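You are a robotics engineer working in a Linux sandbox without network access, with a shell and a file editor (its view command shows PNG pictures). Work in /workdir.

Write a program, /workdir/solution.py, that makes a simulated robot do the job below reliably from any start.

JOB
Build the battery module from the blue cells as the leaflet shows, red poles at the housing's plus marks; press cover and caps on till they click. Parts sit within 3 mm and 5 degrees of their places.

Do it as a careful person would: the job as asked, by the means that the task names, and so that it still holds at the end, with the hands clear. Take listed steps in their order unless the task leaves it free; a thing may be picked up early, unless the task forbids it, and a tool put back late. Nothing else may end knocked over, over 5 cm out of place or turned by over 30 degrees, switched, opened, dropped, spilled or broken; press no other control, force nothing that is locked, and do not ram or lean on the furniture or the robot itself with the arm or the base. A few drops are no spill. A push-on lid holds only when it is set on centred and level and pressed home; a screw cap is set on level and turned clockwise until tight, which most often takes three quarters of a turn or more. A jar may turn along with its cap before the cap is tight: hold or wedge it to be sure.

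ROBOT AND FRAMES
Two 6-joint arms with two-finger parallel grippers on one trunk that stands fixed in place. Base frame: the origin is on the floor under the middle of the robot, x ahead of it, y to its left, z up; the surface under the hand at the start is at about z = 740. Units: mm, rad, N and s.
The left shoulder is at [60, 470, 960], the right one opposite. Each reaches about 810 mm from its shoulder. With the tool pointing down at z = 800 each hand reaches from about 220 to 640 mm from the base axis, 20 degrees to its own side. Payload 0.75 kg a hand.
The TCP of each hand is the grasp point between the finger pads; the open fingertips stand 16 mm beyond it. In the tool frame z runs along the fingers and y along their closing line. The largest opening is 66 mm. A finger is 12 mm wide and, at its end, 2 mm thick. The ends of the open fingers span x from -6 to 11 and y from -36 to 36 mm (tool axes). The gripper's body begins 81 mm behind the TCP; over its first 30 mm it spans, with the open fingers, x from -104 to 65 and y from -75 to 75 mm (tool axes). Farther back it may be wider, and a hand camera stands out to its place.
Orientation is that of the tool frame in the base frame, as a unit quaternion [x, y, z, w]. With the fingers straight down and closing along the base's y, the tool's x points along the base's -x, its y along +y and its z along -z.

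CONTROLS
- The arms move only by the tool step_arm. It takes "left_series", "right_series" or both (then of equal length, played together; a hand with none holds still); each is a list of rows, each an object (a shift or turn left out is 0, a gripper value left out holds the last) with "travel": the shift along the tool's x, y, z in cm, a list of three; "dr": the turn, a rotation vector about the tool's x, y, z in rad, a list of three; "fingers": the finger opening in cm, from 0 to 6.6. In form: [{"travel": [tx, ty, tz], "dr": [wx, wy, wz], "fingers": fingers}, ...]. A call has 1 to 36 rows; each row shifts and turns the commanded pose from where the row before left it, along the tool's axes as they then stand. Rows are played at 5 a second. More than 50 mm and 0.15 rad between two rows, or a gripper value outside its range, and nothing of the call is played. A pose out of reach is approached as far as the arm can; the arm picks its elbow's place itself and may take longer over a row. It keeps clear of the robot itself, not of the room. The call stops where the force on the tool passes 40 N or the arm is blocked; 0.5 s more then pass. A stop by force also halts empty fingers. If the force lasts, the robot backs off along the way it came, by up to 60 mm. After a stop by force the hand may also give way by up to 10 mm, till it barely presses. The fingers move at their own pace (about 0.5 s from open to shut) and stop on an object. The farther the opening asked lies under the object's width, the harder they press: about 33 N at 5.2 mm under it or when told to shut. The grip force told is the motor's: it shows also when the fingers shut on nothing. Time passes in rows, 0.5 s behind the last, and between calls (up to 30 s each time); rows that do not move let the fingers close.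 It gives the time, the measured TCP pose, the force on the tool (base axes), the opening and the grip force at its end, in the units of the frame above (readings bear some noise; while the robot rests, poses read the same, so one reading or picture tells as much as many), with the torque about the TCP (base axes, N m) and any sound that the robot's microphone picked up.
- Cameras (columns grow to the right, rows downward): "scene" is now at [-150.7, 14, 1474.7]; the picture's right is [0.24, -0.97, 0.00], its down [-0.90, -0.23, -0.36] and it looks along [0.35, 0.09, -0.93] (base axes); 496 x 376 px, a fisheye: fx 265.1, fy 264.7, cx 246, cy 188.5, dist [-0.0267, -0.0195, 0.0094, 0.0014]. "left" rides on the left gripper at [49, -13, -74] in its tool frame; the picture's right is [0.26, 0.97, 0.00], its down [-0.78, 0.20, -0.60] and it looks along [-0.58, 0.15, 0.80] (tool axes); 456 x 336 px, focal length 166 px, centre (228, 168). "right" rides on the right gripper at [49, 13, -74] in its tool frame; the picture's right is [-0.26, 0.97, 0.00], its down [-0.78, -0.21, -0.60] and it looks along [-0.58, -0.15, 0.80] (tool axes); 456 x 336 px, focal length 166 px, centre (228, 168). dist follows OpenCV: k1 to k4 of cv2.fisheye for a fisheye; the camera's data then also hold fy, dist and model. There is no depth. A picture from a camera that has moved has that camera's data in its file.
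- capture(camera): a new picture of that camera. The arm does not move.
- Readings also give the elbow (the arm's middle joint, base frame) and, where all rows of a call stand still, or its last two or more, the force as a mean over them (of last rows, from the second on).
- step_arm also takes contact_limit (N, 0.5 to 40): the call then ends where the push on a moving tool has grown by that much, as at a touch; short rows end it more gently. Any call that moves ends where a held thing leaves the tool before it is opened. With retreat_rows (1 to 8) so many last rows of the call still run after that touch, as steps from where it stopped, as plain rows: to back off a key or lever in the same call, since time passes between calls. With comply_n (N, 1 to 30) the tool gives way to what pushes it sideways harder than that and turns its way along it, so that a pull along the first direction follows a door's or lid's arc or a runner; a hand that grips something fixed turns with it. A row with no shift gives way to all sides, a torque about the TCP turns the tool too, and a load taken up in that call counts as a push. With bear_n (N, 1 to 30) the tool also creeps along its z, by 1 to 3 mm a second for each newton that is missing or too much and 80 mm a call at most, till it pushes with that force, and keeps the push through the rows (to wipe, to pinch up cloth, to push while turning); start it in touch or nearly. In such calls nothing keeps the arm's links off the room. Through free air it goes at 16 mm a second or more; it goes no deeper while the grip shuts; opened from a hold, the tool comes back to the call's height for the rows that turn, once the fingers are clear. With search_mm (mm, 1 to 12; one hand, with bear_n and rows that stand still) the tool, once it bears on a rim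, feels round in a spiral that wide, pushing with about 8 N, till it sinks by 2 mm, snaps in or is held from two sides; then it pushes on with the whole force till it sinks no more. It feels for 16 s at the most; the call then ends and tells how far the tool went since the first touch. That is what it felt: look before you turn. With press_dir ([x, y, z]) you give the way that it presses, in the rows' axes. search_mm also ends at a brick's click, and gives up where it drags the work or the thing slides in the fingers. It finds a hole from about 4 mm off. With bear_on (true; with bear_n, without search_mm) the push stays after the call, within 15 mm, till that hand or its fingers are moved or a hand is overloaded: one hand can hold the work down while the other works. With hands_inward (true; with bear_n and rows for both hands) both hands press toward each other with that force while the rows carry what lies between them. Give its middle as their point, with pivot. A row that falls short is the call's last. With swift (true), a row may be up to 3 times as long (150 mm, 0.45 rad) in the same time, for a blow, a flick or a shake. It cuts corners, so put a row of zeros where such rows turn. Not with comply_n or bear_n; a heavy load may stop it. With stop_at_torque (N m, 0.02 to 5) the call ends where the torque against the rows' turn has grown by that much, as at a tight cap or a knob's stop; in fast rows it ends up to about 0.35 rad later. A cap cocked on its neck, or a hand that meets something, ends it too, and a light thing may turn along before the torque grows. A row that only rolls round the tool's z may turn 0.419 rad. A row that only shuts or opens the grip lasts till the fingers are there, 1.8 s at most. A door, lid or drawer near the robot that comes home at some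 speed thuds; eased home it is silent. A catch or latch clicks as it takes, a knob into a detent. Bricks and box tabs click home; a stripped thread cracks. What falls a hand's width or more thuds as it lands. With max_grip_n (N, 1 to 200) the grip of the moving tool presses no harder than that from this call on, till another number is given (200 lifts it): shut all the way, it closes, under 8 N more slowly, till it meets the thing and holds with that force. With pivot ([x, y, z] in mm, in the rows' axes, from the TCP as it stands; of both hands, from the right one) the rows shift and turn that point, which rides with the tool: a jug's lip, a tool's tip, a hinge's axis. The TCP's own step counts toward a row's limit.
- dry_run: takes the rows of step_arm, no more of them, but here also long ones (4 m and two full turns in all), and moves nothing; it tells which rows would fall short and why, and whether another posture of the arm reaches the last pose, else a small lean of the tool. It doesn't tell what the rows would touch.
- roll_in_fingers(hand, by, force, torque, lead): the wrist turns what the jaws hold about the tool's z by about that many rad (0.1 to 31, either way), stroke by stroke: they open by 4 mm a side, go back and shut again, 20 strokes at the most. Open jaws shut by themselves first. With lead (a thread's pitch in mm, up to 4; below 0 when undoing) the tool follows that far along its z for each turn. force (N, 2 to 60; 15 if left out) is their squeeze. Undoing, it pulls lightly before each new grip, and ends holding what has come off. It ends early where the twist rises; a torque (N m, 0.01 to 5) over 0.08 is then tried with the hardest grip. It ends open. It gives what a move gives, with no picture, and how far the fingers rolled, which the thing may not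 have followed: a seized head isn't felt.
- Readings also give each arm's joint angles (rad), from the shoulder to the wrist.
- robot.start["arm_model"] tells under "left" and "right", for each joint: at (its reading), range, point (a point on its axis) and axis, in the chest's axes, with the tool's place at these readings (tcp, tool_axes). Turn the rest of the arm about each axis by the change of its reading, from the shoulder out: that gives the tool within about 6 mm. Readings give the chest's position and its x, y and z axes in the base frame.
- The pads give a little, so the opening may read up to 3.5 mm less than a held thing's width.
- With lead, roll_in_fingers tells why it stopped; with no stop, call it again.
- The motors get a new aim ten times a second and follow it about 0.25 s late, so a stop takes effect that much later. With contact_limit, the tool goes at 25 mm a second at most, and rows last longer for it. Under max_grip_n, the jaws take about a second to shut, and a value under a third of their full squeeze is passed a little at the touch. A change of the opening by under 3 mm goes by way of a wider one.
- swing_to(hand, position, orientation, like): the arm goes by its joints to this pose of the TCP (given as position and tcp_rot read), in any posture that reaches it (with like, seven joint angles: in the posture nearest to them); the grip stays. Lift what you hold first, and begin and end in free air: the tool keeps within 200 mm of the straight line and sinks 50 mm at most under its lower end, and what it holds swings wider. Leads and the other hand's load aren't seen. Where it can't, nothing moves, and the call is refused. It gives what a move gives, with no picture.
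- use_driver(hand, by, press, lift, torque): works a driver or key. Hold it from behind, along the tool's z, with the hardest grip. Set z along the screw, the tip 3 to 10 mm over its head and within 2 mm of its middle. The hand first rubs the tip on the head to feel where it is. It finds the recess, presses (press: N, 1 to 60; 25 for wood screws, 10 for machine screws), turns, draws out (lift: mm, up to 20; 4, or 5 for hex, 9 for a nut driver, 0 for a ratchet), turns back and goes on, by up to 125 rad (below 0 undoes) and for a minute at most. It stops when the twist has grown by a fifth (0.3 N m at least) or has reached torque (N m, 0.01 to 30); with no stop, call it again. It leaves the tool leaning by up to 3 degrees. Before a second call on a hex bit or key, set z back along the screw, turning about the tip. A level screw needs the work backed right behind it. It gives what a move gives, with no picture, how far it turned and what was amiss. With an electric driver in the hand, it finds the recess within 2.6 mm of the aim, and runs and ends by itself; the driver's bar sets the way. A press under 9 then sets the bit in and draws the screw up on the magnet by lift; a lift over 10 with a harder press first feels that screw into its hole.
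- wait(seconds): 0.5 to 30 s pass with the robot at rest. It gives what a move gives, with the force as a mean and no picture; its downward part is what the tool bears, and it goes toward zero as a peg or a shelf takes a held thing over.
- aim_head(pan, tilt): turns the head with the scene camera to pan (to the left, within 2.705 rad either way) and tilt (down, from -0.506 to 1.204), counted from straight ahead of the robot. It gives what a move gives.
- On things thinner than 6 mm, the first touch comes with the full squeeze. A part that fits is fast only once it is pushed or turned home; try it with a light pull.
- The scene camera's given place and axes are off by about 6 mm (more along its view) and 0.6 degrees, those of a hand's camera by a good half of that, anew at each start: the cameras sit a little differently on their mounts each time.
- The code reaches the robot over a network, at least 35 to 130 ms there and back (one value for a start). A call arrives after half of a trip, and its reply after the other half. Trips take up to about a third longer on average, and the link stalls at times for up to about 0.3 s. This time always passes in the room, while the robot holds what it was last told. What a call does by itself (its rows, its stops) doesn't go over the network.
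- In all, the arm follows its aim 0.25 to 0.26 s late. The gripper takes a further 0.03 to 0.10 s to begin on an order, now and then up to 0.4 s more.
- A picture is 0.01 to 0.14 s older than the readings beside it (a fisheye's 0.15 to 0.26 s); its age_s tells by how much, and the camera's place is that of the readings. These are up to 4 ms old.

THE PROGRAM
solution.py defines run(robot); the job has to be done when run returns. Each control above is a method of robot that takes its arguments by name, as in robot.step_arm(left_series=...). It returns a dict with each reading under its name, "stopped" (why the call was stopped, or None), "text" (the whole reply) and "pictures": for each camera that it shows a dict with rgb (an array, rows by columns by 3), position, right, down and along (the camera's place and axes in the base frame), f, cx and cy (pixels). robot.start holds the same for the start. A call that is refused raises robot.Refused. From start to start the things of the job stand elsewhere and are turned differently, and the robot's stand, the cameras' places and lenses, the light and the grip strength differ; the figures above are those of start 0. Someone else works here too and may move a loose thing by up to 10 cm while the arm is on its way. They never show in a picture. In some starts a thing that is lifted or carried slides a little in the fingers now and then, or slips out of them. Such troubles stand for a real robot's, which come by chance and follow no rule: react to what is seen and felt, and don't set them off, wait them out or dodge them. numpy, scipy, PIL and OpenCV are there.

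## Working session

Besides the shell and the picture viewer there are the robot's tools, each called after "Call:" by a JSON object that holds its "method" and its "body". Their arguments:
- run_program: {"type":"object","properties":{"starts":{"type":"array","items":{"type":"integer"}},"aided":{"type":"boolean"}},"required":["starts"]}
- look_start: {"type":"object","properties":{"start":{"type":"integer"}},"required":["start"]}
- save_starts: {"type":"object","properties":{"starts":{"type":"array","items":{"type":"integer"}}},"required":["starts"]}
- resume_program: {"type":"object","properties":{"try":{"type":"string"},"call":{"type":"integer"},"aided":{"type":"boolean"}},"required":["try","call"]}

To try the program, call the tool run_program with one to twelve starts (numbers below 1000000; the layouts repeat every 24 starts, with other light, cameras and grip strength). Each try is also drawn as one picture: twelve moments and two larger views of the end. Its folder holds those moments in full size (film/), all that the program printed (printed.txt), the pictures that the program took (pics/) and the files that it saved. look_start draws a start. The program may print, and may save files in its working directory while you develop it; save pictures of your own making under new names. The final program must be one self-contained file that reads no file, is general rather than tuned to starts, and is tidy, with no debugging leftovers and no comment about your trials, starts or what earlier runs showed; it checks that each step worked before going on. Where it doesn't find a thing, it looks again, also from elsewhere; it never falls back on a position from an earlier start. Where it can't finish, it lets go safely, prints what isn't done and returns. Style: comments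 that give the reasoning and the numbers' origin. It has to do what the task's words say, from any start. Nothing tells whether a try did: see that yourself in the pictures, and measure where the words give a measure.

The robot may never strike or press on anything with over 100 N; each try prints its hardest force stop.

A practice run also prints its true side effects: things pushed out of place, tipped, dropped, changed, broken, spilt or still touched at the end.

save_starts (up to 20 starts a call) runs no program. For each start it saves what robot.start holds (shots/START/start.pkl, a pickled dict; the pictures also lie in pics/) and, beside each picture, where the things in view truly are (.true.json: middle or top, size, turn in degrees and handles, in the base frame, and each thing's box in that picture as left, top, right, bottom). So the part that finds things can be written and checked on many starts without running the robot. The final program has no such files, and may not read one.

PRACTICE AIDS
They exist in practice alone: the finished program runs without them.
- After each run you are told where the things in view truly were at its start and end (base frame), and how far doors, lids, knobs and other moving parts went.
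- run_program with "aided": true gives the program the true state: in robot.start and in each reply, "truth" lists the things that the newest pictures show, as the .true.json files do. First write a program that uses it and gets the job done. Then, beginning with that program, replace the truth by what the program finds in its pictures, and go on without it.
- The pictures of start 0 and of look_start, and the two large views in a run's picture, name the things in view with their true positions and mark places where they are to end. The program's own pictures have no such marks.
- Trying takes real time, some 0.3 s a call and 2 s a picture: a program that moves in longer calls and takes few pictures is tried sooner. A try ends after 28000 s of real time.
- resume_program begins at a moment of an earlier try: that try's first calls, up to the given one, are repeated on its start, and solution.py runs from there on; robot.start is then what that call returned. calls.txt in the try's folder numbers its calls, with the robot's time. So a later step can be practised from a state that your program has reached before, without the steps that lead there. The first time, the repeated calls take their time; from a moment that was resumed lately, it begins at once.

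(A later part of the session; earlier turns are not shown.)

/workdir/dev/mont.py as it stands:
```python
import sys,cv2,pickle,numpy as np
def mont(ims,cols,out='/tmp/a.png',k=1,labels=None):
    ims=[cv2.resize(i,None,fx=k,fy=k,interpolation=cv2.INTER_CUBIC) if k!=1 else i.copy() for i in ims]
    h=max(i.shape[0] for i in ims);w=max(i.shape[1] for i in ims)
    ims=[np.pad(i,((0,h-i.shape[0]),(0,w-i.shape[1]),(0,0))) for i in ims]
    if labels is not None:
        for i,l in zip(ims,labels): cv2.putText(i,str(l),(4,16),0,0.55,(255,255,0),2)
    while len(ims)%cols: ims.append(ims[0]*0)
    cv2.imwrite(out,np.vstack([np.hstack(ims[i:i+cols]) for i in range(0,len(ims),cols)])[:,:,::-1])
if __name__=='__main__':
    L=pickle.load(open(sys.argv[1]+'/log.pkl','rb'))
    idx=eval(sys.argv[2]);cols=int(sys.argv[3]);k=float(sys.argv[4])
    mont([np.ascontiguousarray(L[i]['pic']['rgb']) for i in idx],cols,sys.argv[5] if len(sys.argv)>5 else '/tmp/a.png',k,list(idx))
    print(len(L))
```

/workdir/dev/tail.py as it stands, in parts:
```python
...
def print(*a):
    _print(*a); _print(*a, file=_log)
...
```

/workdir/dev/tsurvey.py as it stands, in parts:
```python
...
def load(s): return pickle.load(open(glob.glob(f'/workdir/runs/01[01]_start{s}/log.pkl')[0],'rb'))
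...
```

View /tmp/m.png

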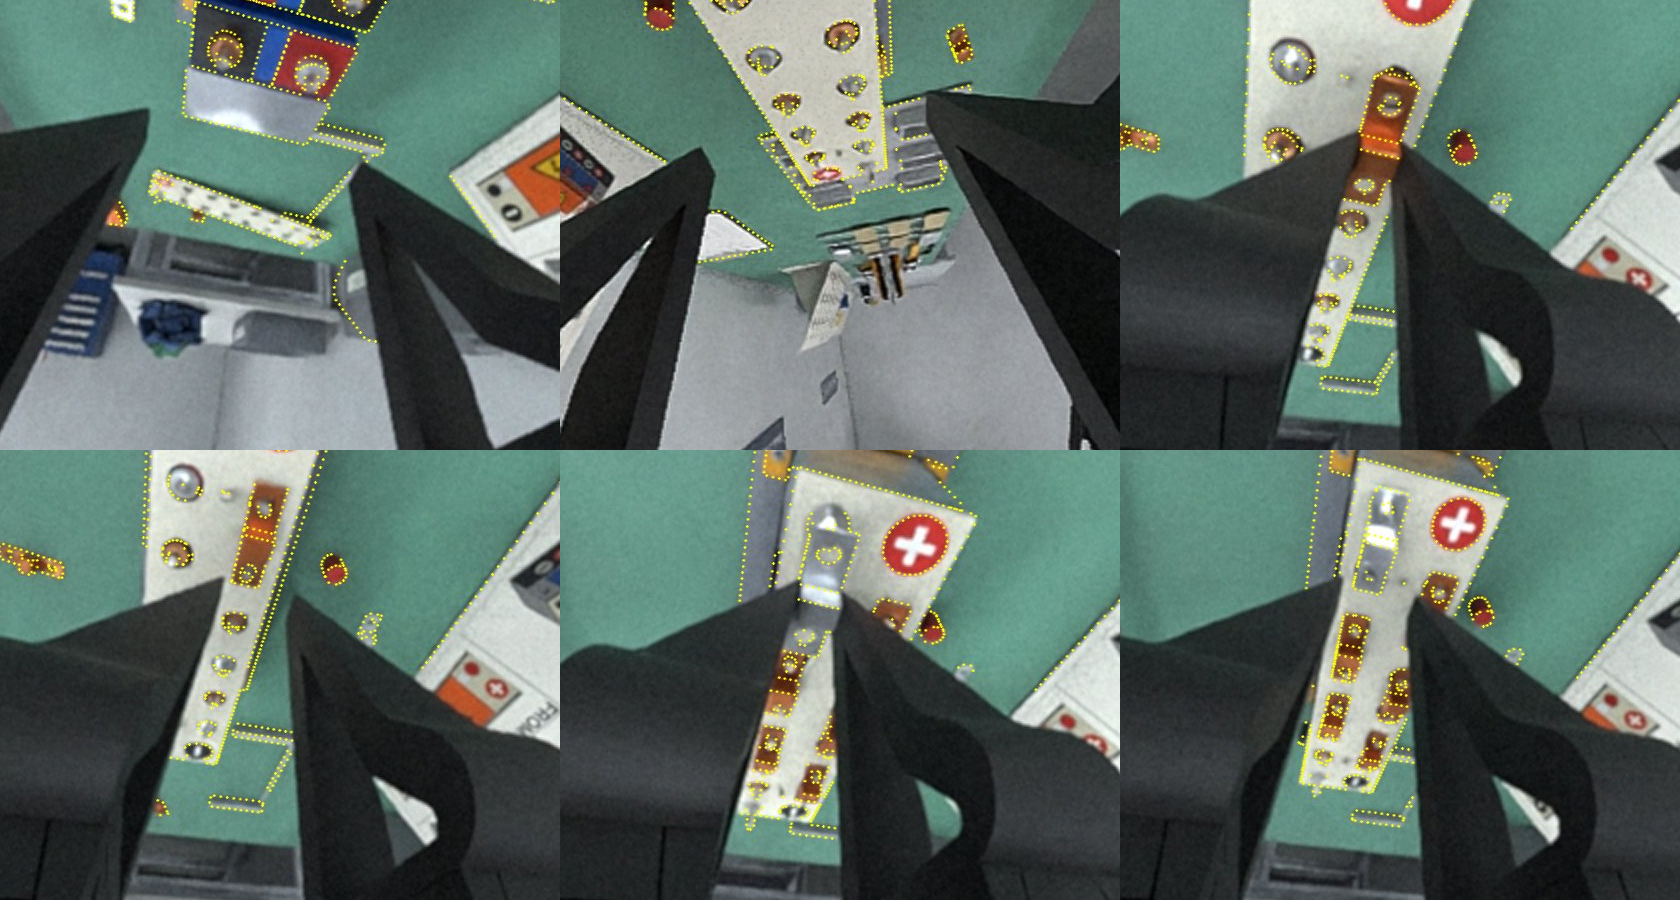

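```bash
cd /workdir; python3 -c "
import pickle
L=pickle.load(open('runs/010_start48/log.pkl','rb'))
print(L[0].keys())
for t in L[3]['truth'][:16]: print(t)
"; grep -o "gap[0-9.]*" runs/013_start72/trace.txt | uniq | tr '\n' ' '; cat dev/tsurvey.py dev/all.sh dev/rep.py; ls -la --time-style=full-iso runs/013_start72/trace.txt runs/013_start72/look001.jpg runs/013_start72/
```

```text
dict_keys(['cam', 'pic', 'r', 'truth'])
{'name': 'blue cell', 'centre': [395.0, 269.0, 794.0], 'size': [26.0, 58.0, 101.0], 'yaw': -140.0, 'tilt': 8, 'foot_top_z': [740.0, 849.0]}
{'name': 'blue cell', 'centre': [400.0, 365.0, 797.0], 'size': [26.0, 58.0, 101.0], 'yaw': 28.0, 'tilt': 0, 'foot_top_z': [746.0, 847.0]}
{'name': 'blue cell', 'centre': [345.0, 490.0, 797.0], 'size': [26.0, 58.0, 101.0], 'yaw': 90.0, 'tilt': 0, 'foot_top_z': [746.0, 847.0]}
{'name': 'blue cell', 'centre': [529.0, 227.0, 791.0], 'size': [26.0, 58.0, 101.0], 'yaw': -114.0, 'tilt': 0, 'foot_top_z': [740.0, 841.0]}
{'name': 'blue cell', 'centre': [485.0, 405.0, 797.0], 'size': [26.0, 58.0, 101.0], 'yaw': 90.0, 'tilt': 0, 'foot_top_z': [746.0, 847.0]}
{'name': 'blue cell', 'centre': [637.0, 462.0, 791.0], 'size': [26.0, 58.0, 101.0], 'yaw': -175.0, 'tilt': 0, 'foot_top_z': [740.0, 841.0]}
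{'name': 'busbar carrier', 'centre': [474.0, -289.0, 760.0], 'size': [237.0, 58.0, 18.0], 'yaw': -9.0, 'tilt': 5, 'foot_top_z': [740.0, 779.0]}
{'name': 'copper strap', 'centre': [419.0, -342.0, 745.0], 'size': [45.0, 13.0, 11.0], 'yaw': -74.0, 'tilt': 0, 'foot_top_z': [740.0, 751.0]}
{'name': 'copper strap', 'centre': [450.0, -103.0, 745.0], 'size': [45.0, 13.0, 11.0], 'yaw': -71.0, 'tilt': 0, 'foot_top_z': [740.0, 751.0]}
{'name': 'copper strap', 'centre': [295.0, 60.0, 745.0], 'size': [45.0, 13.0, 11.0], 'yaw': 172.0, 'tilt': 0, 'foot_top_z': [740.0, 751.0]}
{'name': 'copper strap', 'centre': [291.0, 20.0, 745.0], 'size': [45.0, 13.0, 11.0], 'yaw': 158.0, 'tilt': 0, 'foot_top_z': [740.0, 751.0]}
{'name': 'copper strap', 'centre': [320.0, 233.0, 745.0], 'size': [45.0, 13.0, 11.0], 'yaw': -69.0, 'tilt': 0, 'foot_top_z': [740.0, 751.0]}
{'name': 'silver strap', 'centre': [347.0, -30.0, 745.0], 'size': [45.0, 13.0, 11.0], 'yaw': -95.0, 'tilt': 0, 'foot_top_z': [740.0, 751.0]}
{'name': 'silver strap', 'centre': [580.0, 55.0, 745.0], 'size': [45.0, 13.0, 11.0], 'yaw': 95.0, 'tilt': 0, 'foot_top_z': [740.0, 751.0]}
{'name': 'busbar cover', 'centre': [274.0, -326.0, 748.0], 'size': [166.0, 58.0, 16.0], 'yaw': 98.0, 'tilt': 0, 'foot_top_z': [740.0, 756.0]}
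{'name': 'red pole cap', 'centre': [524.0, 114.0, 750.0], 'size': [16.0, 16.0, 20.0], 'yaw': 73.0, 'tilt': 0, 'foot_top_z': [740.0, 760.0]}
gap66.1 gap57.7 gap66.1 gap57.7 gap66.1 gap57.7 gap66.1 gap57.7 gap66.1 gap57.7 gap66.1 gap57.7 gap66.1 gap57.7 gap66.1 gap57.0 gap66.1 gap22.0 gap11.9 gap22.0 gap11.9 gap22.0 gap12.2 gap22.0 gap11.9 gap22.0 gap12.2 gap22.0 gap12.2 gap22.0 gap12.2 gap65.8 gap22.0 import time,sys,pickle,glob
from sol import *
import sol
from mont import mont
np.set_printoptions(precision=2,suppress=True,linewidth=170)
LIM=5
def load(s): return pickle.load(open(glob.glob(f'/workdir/runs/01[01]_start{s}/log.pkl')[0],'rb'))
NAME={'blue cell':CELL,'module housing':HOUSING,'busbar carrier':CARRIER,'copper strap':COPPER_STRAP,'silver strap':SILVER_STRAP,'busbar cover':COVER,'red pole cap':RED_CAP,'black pole cap':BLACK_CAP,'module leaflet':LEAFLET}
def truths(L):
    T=[]
    for l in L:
        for t in l['truth']:
            if t['name'] in NAME and not any(t['name']==u['name'] and np.linalg.norm(np.subtract(t['centre'],u['centre']))<4 for u in T): T.append(t)
    return T
def overlay(w,p,k=2):
    im=cv2.resize(p.rgb,None,fx=k,fy=k,interpolation=cv2.INTER_CUBIC);sc=w.scene(p)
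    for i in range(len(sc)):
        if sc[i][0] is w.mat: continue
        P=p.outline(sc,i)[0]
        for u in p.project(apply(sc[i][1],P)): cv2.circle(im,tuple(np.round(((u+.5)*k-.5)*4).astype(int)),3,(255,255,0),-1,cv2.LINE_AA,2)
    return im
def compare(w,T,verbose=False):
    pairs=[];out=[]
    for th in w.things:
        c=[t for t in T if NAME[t['name']] is th.kind]
        if not c:
            if th.kind not in FIXTURES: out.append(f'EXTRA {th.kind.name} {th.middle.round()} q{th.quality:.2f}')
            continue
        t=min(c,key=lambda t:np.linalg.norm(t['centre']-th.middle))
        if th.kind is HOUSING: t['centre'][2]=790
        if np.linalg.norm(t['centre']-th.middle)>28: out.append(f'EXTRA {th.kind.name} {th.middle.round()} q{getattr(th,"quality",0):.2f}')
        else: pairs.append((th,t))
    out+=[f"MISS {t['name']} {t['centre']}" for t in T if not any(t is u for _,u in pairs)]
    A=np.array([th.middle for th,t in pairs if th.kind is not LEAFLET]);B=np.array([t['centre'] for th,t in pairs if th.kind is not LEAFLET])
    A[:,2]=B[:,2]=0;R=Rotation.align_vectors(B-B.mean(0),A-A.mean(0))[0];g=R.as_rotvec()[2]/DEG;E=[];sc=np.sqrt(((A-A.mean(0))**2).sum()/((B-B.mean(0))**2).sum())
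    for th,t in pairs:
        e=R.apply(th.middle-A.mean(0))+B.mean(0)-t['centre'];M=R.as_matrix()@th.pose[:3,:3]
        tilt=np.degrees(np.arccos(np.clip(M[2,2],-1,1)));dy=0
        if t['tilt']<20 and 'cap' not in t['name']:
            per=180 if th.kind in(COPPER_STRAP,SILVER_STRAP,COVER) else 360
            dy=(np.degrees(np.arctan2(M[1,0],M[0,0]))-t['yaw']+per/2)%per-per/2
        if th.kind is not LEAFLET: E.append(np.linalg.norm(e))
        if verbose or np.linalg.norm(e)>(12 if th.kind is LEAFLET else LIM) or abs(dy)>LIM+1 or abs(tilt-t['tilt'])>LIM+1: out.append(f"{th.kind.name} {t['centre']} e{e.round(1)} yaw{dy:.1f} tilt{tilt:.1f}/{t['tilt']} q{getattr(th,'quality',0):.2f}")
    return f'n={len(w.things)-6} gauge {(A-B).mean(0).round(1)} {g:.1f} scale {sc:.4f} med {np.median(E):.1f} minq {min(getattr(t,"quality",1) for t in w.things):.2f}',out
def survey(s,idx=None):
    L=load(s);P={c:Palette() for c in('scene','left','right')}
    ps=[Picture(l['cam'],l['pic'],P[l['cam']],l['r']) for i,l in enumerate(L) if idx is None or i in idx]
    w=World();w.find_station(ps[0]);w.take_stock(ps)
    for th in w.things: th.quality=1 if th.kind in FIXTURES else w.presence(th,ps)
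    return w,ps,truths(L)
if __name__=='__main__':
    for s in eval(sys.argv[1]):
        t=time.time();w,ps,T=survey(s);a,out=compare(w,T,len(sys.argv)>2)
        print(s,'%.0fs'%(time.time()-t),a,*['\n    '+o for o in out],flush=True)
        pickle.dump([(th.kind.name,th.pose) for th in w.things]+[w.bare,w.mat.solids[0],w.errors],open(f'/tmp/w{s}.pkl','wb'))
        if len(sys.argv)>2: mont([overlay(w,ps[i]) for i in eval(sys.argv[2])],3,k=.65)
#!/bin/bash
# all.sh script : runs script on both halves of the layouts
cd /workdir; cat src/*.py > dev/sol.py; cd dev; export OMP_NUM_THREADS=1
python3 $1 "range(48,60)" > /tmp/o1 2>&1 & python3 $1 "range(60,72)" > /tmp/o2 2>&1; wait; cat /tmp/o1 /tmp/o2 | cut -c1-${2:-120}
def rep(f,*pairs):
    f='/workdir/src/'+f;s=open(f).read()
    for a,b in pairs:
        assert s.count(a)==1,(f,a,s.count(a))
        s=s.replace(a,b)
    open(f,'w').write(s)
def cut(f,a,b,new):
    f='/workdir/src/'+f;s=open(f).read()
    assert s.count(a)==1,(a,s.count(a));i=s.index(a);j=s.index(b,i) if b else len(s)
    open(f,'w').write(s[:i]+new+s[j:])
-rw-r--r-- 1 agent agent 76107 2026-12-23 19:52:37.717508232 +0000 runs/013_start72/look001.jpg
-rw-r--r-- 1 agent agent 72146 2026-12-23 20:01:42.629663543 +0000 runs/013_start72/trace.txt

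runs/013_start72/:
total 7908
drwxr-xr-x  4 agent agent    4096 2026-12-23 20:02:54.414971015 +0000 .
drwxr-xr-x 42 agent agent    4096 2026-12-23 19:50:57.018944795 +0000 ..
-rw-r--r--  1 agent agent    7250 1970-01-01 00:00:00.000000000 +0000 calls.txt
drwxr-xr-x  2 agent agent    4096 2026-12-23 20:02:54.382971014 +0000 film
-rw-r--r--  1 agent agent 1257147 1970-01-01 00:00:00.000000000 +0000 film.png
-rw-r--r--  1 agent agent   76107 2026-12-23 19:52:37.717508232 +0000 look001.jpg
-rw-r--r--  1 agent agent   78402 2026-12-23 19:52:45.839121158 +0000 look002.jpg
-rw-r--r--  1 agent agent   96739 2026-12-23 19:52:53.752661927 +0000 look003.jpg
-rw-r--r--  1 agent agent   99864 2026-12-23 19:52:58.567702680 +0000 look004.jpg
-rw-r--r--  1 agent agent  100992 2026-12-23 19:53:09.844773647 +0000 look005.jpg
-rw-r--r--  1 agent agent   98852 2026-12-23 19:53:16.840320610 +0000 look006.jpg
-rw-r--r--  1 agent agent   98814 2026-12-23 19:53:22.006793693 +0000 look007.jpg
-rw-r--r--  1 agent agent   97176 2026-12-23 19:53:29.060466132 +0000 look008.jpg
-rw-r--r--  1 agent agent   97231 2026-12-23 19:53:34.844968667 +0000 look009.jpg
-rw-r--r--  1 agent agent   98846 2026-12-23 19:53:45.502209422 +0000 look010.jpg
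-rw-r--r--  1 agent agent   99013 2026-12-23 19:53:50.270951127 +0000 look011.jpg
-rw-r--r--  1 agent agent   96116 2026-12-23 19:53:57.241679642 +0000 look012.jpg
-rw-r--r--  1 agent agent   90327 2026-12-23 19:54:02.005770648 +0000 look013.jpg
-rw-r--r--  1 agent agent   92797 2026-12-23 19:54:05.453201113 +0000 look014.jpg
-rw-r--r--  1 agent agent   94886 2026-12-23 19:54:13.088144648 +0000 look015.jpg
-rw-r--r--  1 agent agent   87824 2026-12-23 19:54:18.523620864 +0000 look016.jpg
-rw-r--r--  1 agent agent   87341 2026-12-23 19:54:23.571072493 +0000 look017.jpg
-rw-r--r--  1 agent agent   90392 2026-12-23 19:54:27.505243018 +0000 look018.jpg
-rw-r--r--  1 agent agent   93078 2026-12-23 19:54:31.575938986 +0000 look019.jpg
-rw-r--r--  1 agent agent   96676 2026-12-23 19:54:38.218139220 +0000 look020.jpg
-rw-r--r--  1 agent agent   74942 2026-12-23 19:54:42.705247002 +0000 look021.jpg
-rw-r--r--  1 agent agent   75454 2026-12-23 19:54:47.980193438 +0000 look022.jpg
-rw-r--r--  1 agent agent   94827 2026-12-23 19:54:52.425282603 +0000 look023.jpg
-rw-r--r--  1 agent agent   97157 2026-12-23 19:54:57.973453722 +0000 look024.jpg
-rw-r--r--  1 agent agent  100039 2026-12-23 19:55:06.933288618 +0000 look025.jpg
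-rw-r--r--  1 agent agent   86167 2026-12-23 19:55:10.619359459 +0000 look026.jpg
-rw-r--r--  1 agent agent   83994 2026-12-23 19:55:15.593770062 +0000 look027.jpg
-rw-r--r--  1 agent agent   93620 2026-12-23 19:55:20.817626861 +0000 look028.jpg
-rw-r--r--  1 agent agent   95616 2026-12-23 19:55:25.286140834 +0000 look029.jpg
-rw-r--r--  1 agent agent  100725 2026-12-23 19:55:29.750050638 +0000 look030.jpg
-rw-r--r--  1 agent agent   97574 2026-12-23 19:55:36.341072966 +0000 look031.jpg
-rw-r--r--  1 agent agent   89280 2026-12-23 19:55:41.973662990 +0000 look032.jpg
-rw-r--r--  1 agent agent   91004 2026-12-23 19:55:46.795031552 +0000 look033.jpg
-rw-r--r--  1 agent agent   92249 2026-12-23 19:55:57.667159734 +0000 look034.jpg
-rw-r--r--  1 agent agent   92956 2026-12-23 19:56:08.227905565 +0000 look035.jpg
-rw-r--r--  1 agent agent   90076 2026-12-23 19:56:16.981134653 +0000 look036.jpg
-rw-r--r--  1 agent agent   90258 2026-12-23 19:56:24.653151776 +0000 look037.jpg
-rw-r--r--  1 agent agent   90395 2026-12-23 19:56:36.287580192 +0000 look038.jpg
-rw-r--r--  1 agent agent   94257 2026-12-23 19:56:44.773335597 +0000 look039.jpg
-rw-r--r--  1 agent agent   64284 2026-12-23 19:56:59.604922083 +0000 look040.jpg
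-rw-r--r--  1 agent agent   64506 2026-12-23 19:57:07.482440183 +0000 look041.jpg
-rw-r--r--  1 agent agent   82813 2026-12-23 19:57:16.312624037 +0000 look042.jpg
-rw-r--r--  1 agent agent   83857 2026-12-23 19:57:21.453797950 +0000 look043.jpg
-rw-r--r--  1 agent agent   85995 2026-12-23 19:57:32.525442570 +0000 look044.jpg
-rw-r--r--  1 agent agent   64950 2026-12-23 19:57:38.698492522 +0000 look045.jpg
-rw-r--r--  1 agent agent   67548 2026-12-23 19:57:48.751744463 +0000 look046.jpg
-rw-r--r--  1 agent agent   82564 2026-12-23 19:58:03.788377527 +0000 look047.jpg
-rw-r--r--  1 agent agent   82929 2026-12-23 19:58:15.464532871 +0000 look048.jpg
-rw-r--r--  1 agent agent   84722 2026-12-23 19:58:27.822105724 +0000 look049.jpg
-rw-r--r--  1 agent agent   71163 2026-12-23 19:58:32.614849339 +0000 look050.jpg
-rw-r--r--  1 agent agent   72207 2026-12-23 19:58:38.578054423 +0000 look051.jpg
-rw-r--r--  1 agent agent   82341 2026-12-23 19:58:51.828572114 +0000 look052.jpg
-rw-r--r--  1 agent agent   82530 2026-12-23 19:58:58.493480846 +0000 look053.jpg
-rw-r--r--  1 agent agent   82136 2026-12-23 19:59:13.151462633 +0000 look054.jpg
-rw-r--r--  1 agent agent   82329 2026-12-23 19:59:24.639903748 +0000 look055.jpg
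-rw-r--r--  1 agent agent   82049 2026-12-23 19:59:31.886186526 +0000 look056.jpg
-rw-r--r--  1 agent agent   91659 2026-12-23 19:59:39.175727021 +0000 look057.jpg
-rw-r--r--  1 agent agent   90355 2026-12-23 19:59:45.754112139 +0000 look058.jpg
-rw-r--r--  1 agent agent   89602 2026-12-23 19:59:59.720695157 +0000 look059.jpg
-rw-r--r--  1 agent agent   74782 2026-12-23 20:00:06.279507516 +0000 look060.jpg
-rw-r--r--  1 agent agent   75366 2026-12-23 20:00:11.926368799 +0000 look061.jpg
-rw-r--r--  1 agent agent   81244 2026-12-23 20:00:17.153600908 +0000 look062.jpg
-rw-r--r--  1 agent agent   79318 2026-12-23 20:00:21.575120144 +0000 look063.jpg
-rw-r--r--  1 agent agent   83385 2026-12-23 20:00:32.318349144 +0000 look064.jpg
-rw-r--r--  1 agent agent   73387 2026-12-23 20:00:41.335815826 +0000 look065.jpg
-rw-r--r--  1 agent agent   74133 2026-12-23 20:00:48.688052718 +0000 look066.jpg
-rw-r--r--  1 agent agent   81731 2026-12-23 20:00:55.178966657 +0000 look067.jpg
-rw-r--r--  1 agent agent   81978 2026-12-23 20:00:59.635820356 +0000 look068.jpg
-rw-r--r--  1 agent agent   83498 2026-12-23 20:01:12.216666676 +0000 look069.jpg
-rw-r--r--  1 agent agent   81682 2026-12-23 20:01:19.398350128 +0000 look070.jpg
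-rw-r--r--  1 agent agent   82828 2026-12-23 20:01:25.049429891 +0000 look071.jpg
-rw-r--r--  1 agent agent   75967 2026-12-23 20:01:29.844852055 +0000 look072.jpg
-rw-r--r--  1 agent agent   74912 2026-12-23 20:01:34.834820128 +0000 look073.jpg
-rw-r--r--  1 agent agent   82584 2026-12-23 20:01:39.233151295 +0000 look074.jpg
-rw-r--r--  1 agent agent   78010 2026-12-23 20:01:42.629663543 +0000 look075.jpg
drwxr-xr-x  2 agent agent   12288 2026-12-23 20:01:42.282987284 +0000 pics
-rw-r--r--  1 agent agent    3552 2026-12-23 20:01:42.629663543 +0000 printed.txt
-rw-r--r--  1 agent agent   86149 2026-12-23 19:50:57.025681974 +0000 solution.py
-rw-r--r--  1 agent agent   72146 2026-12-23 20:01:42.629663543 +0000 trace.txt
```

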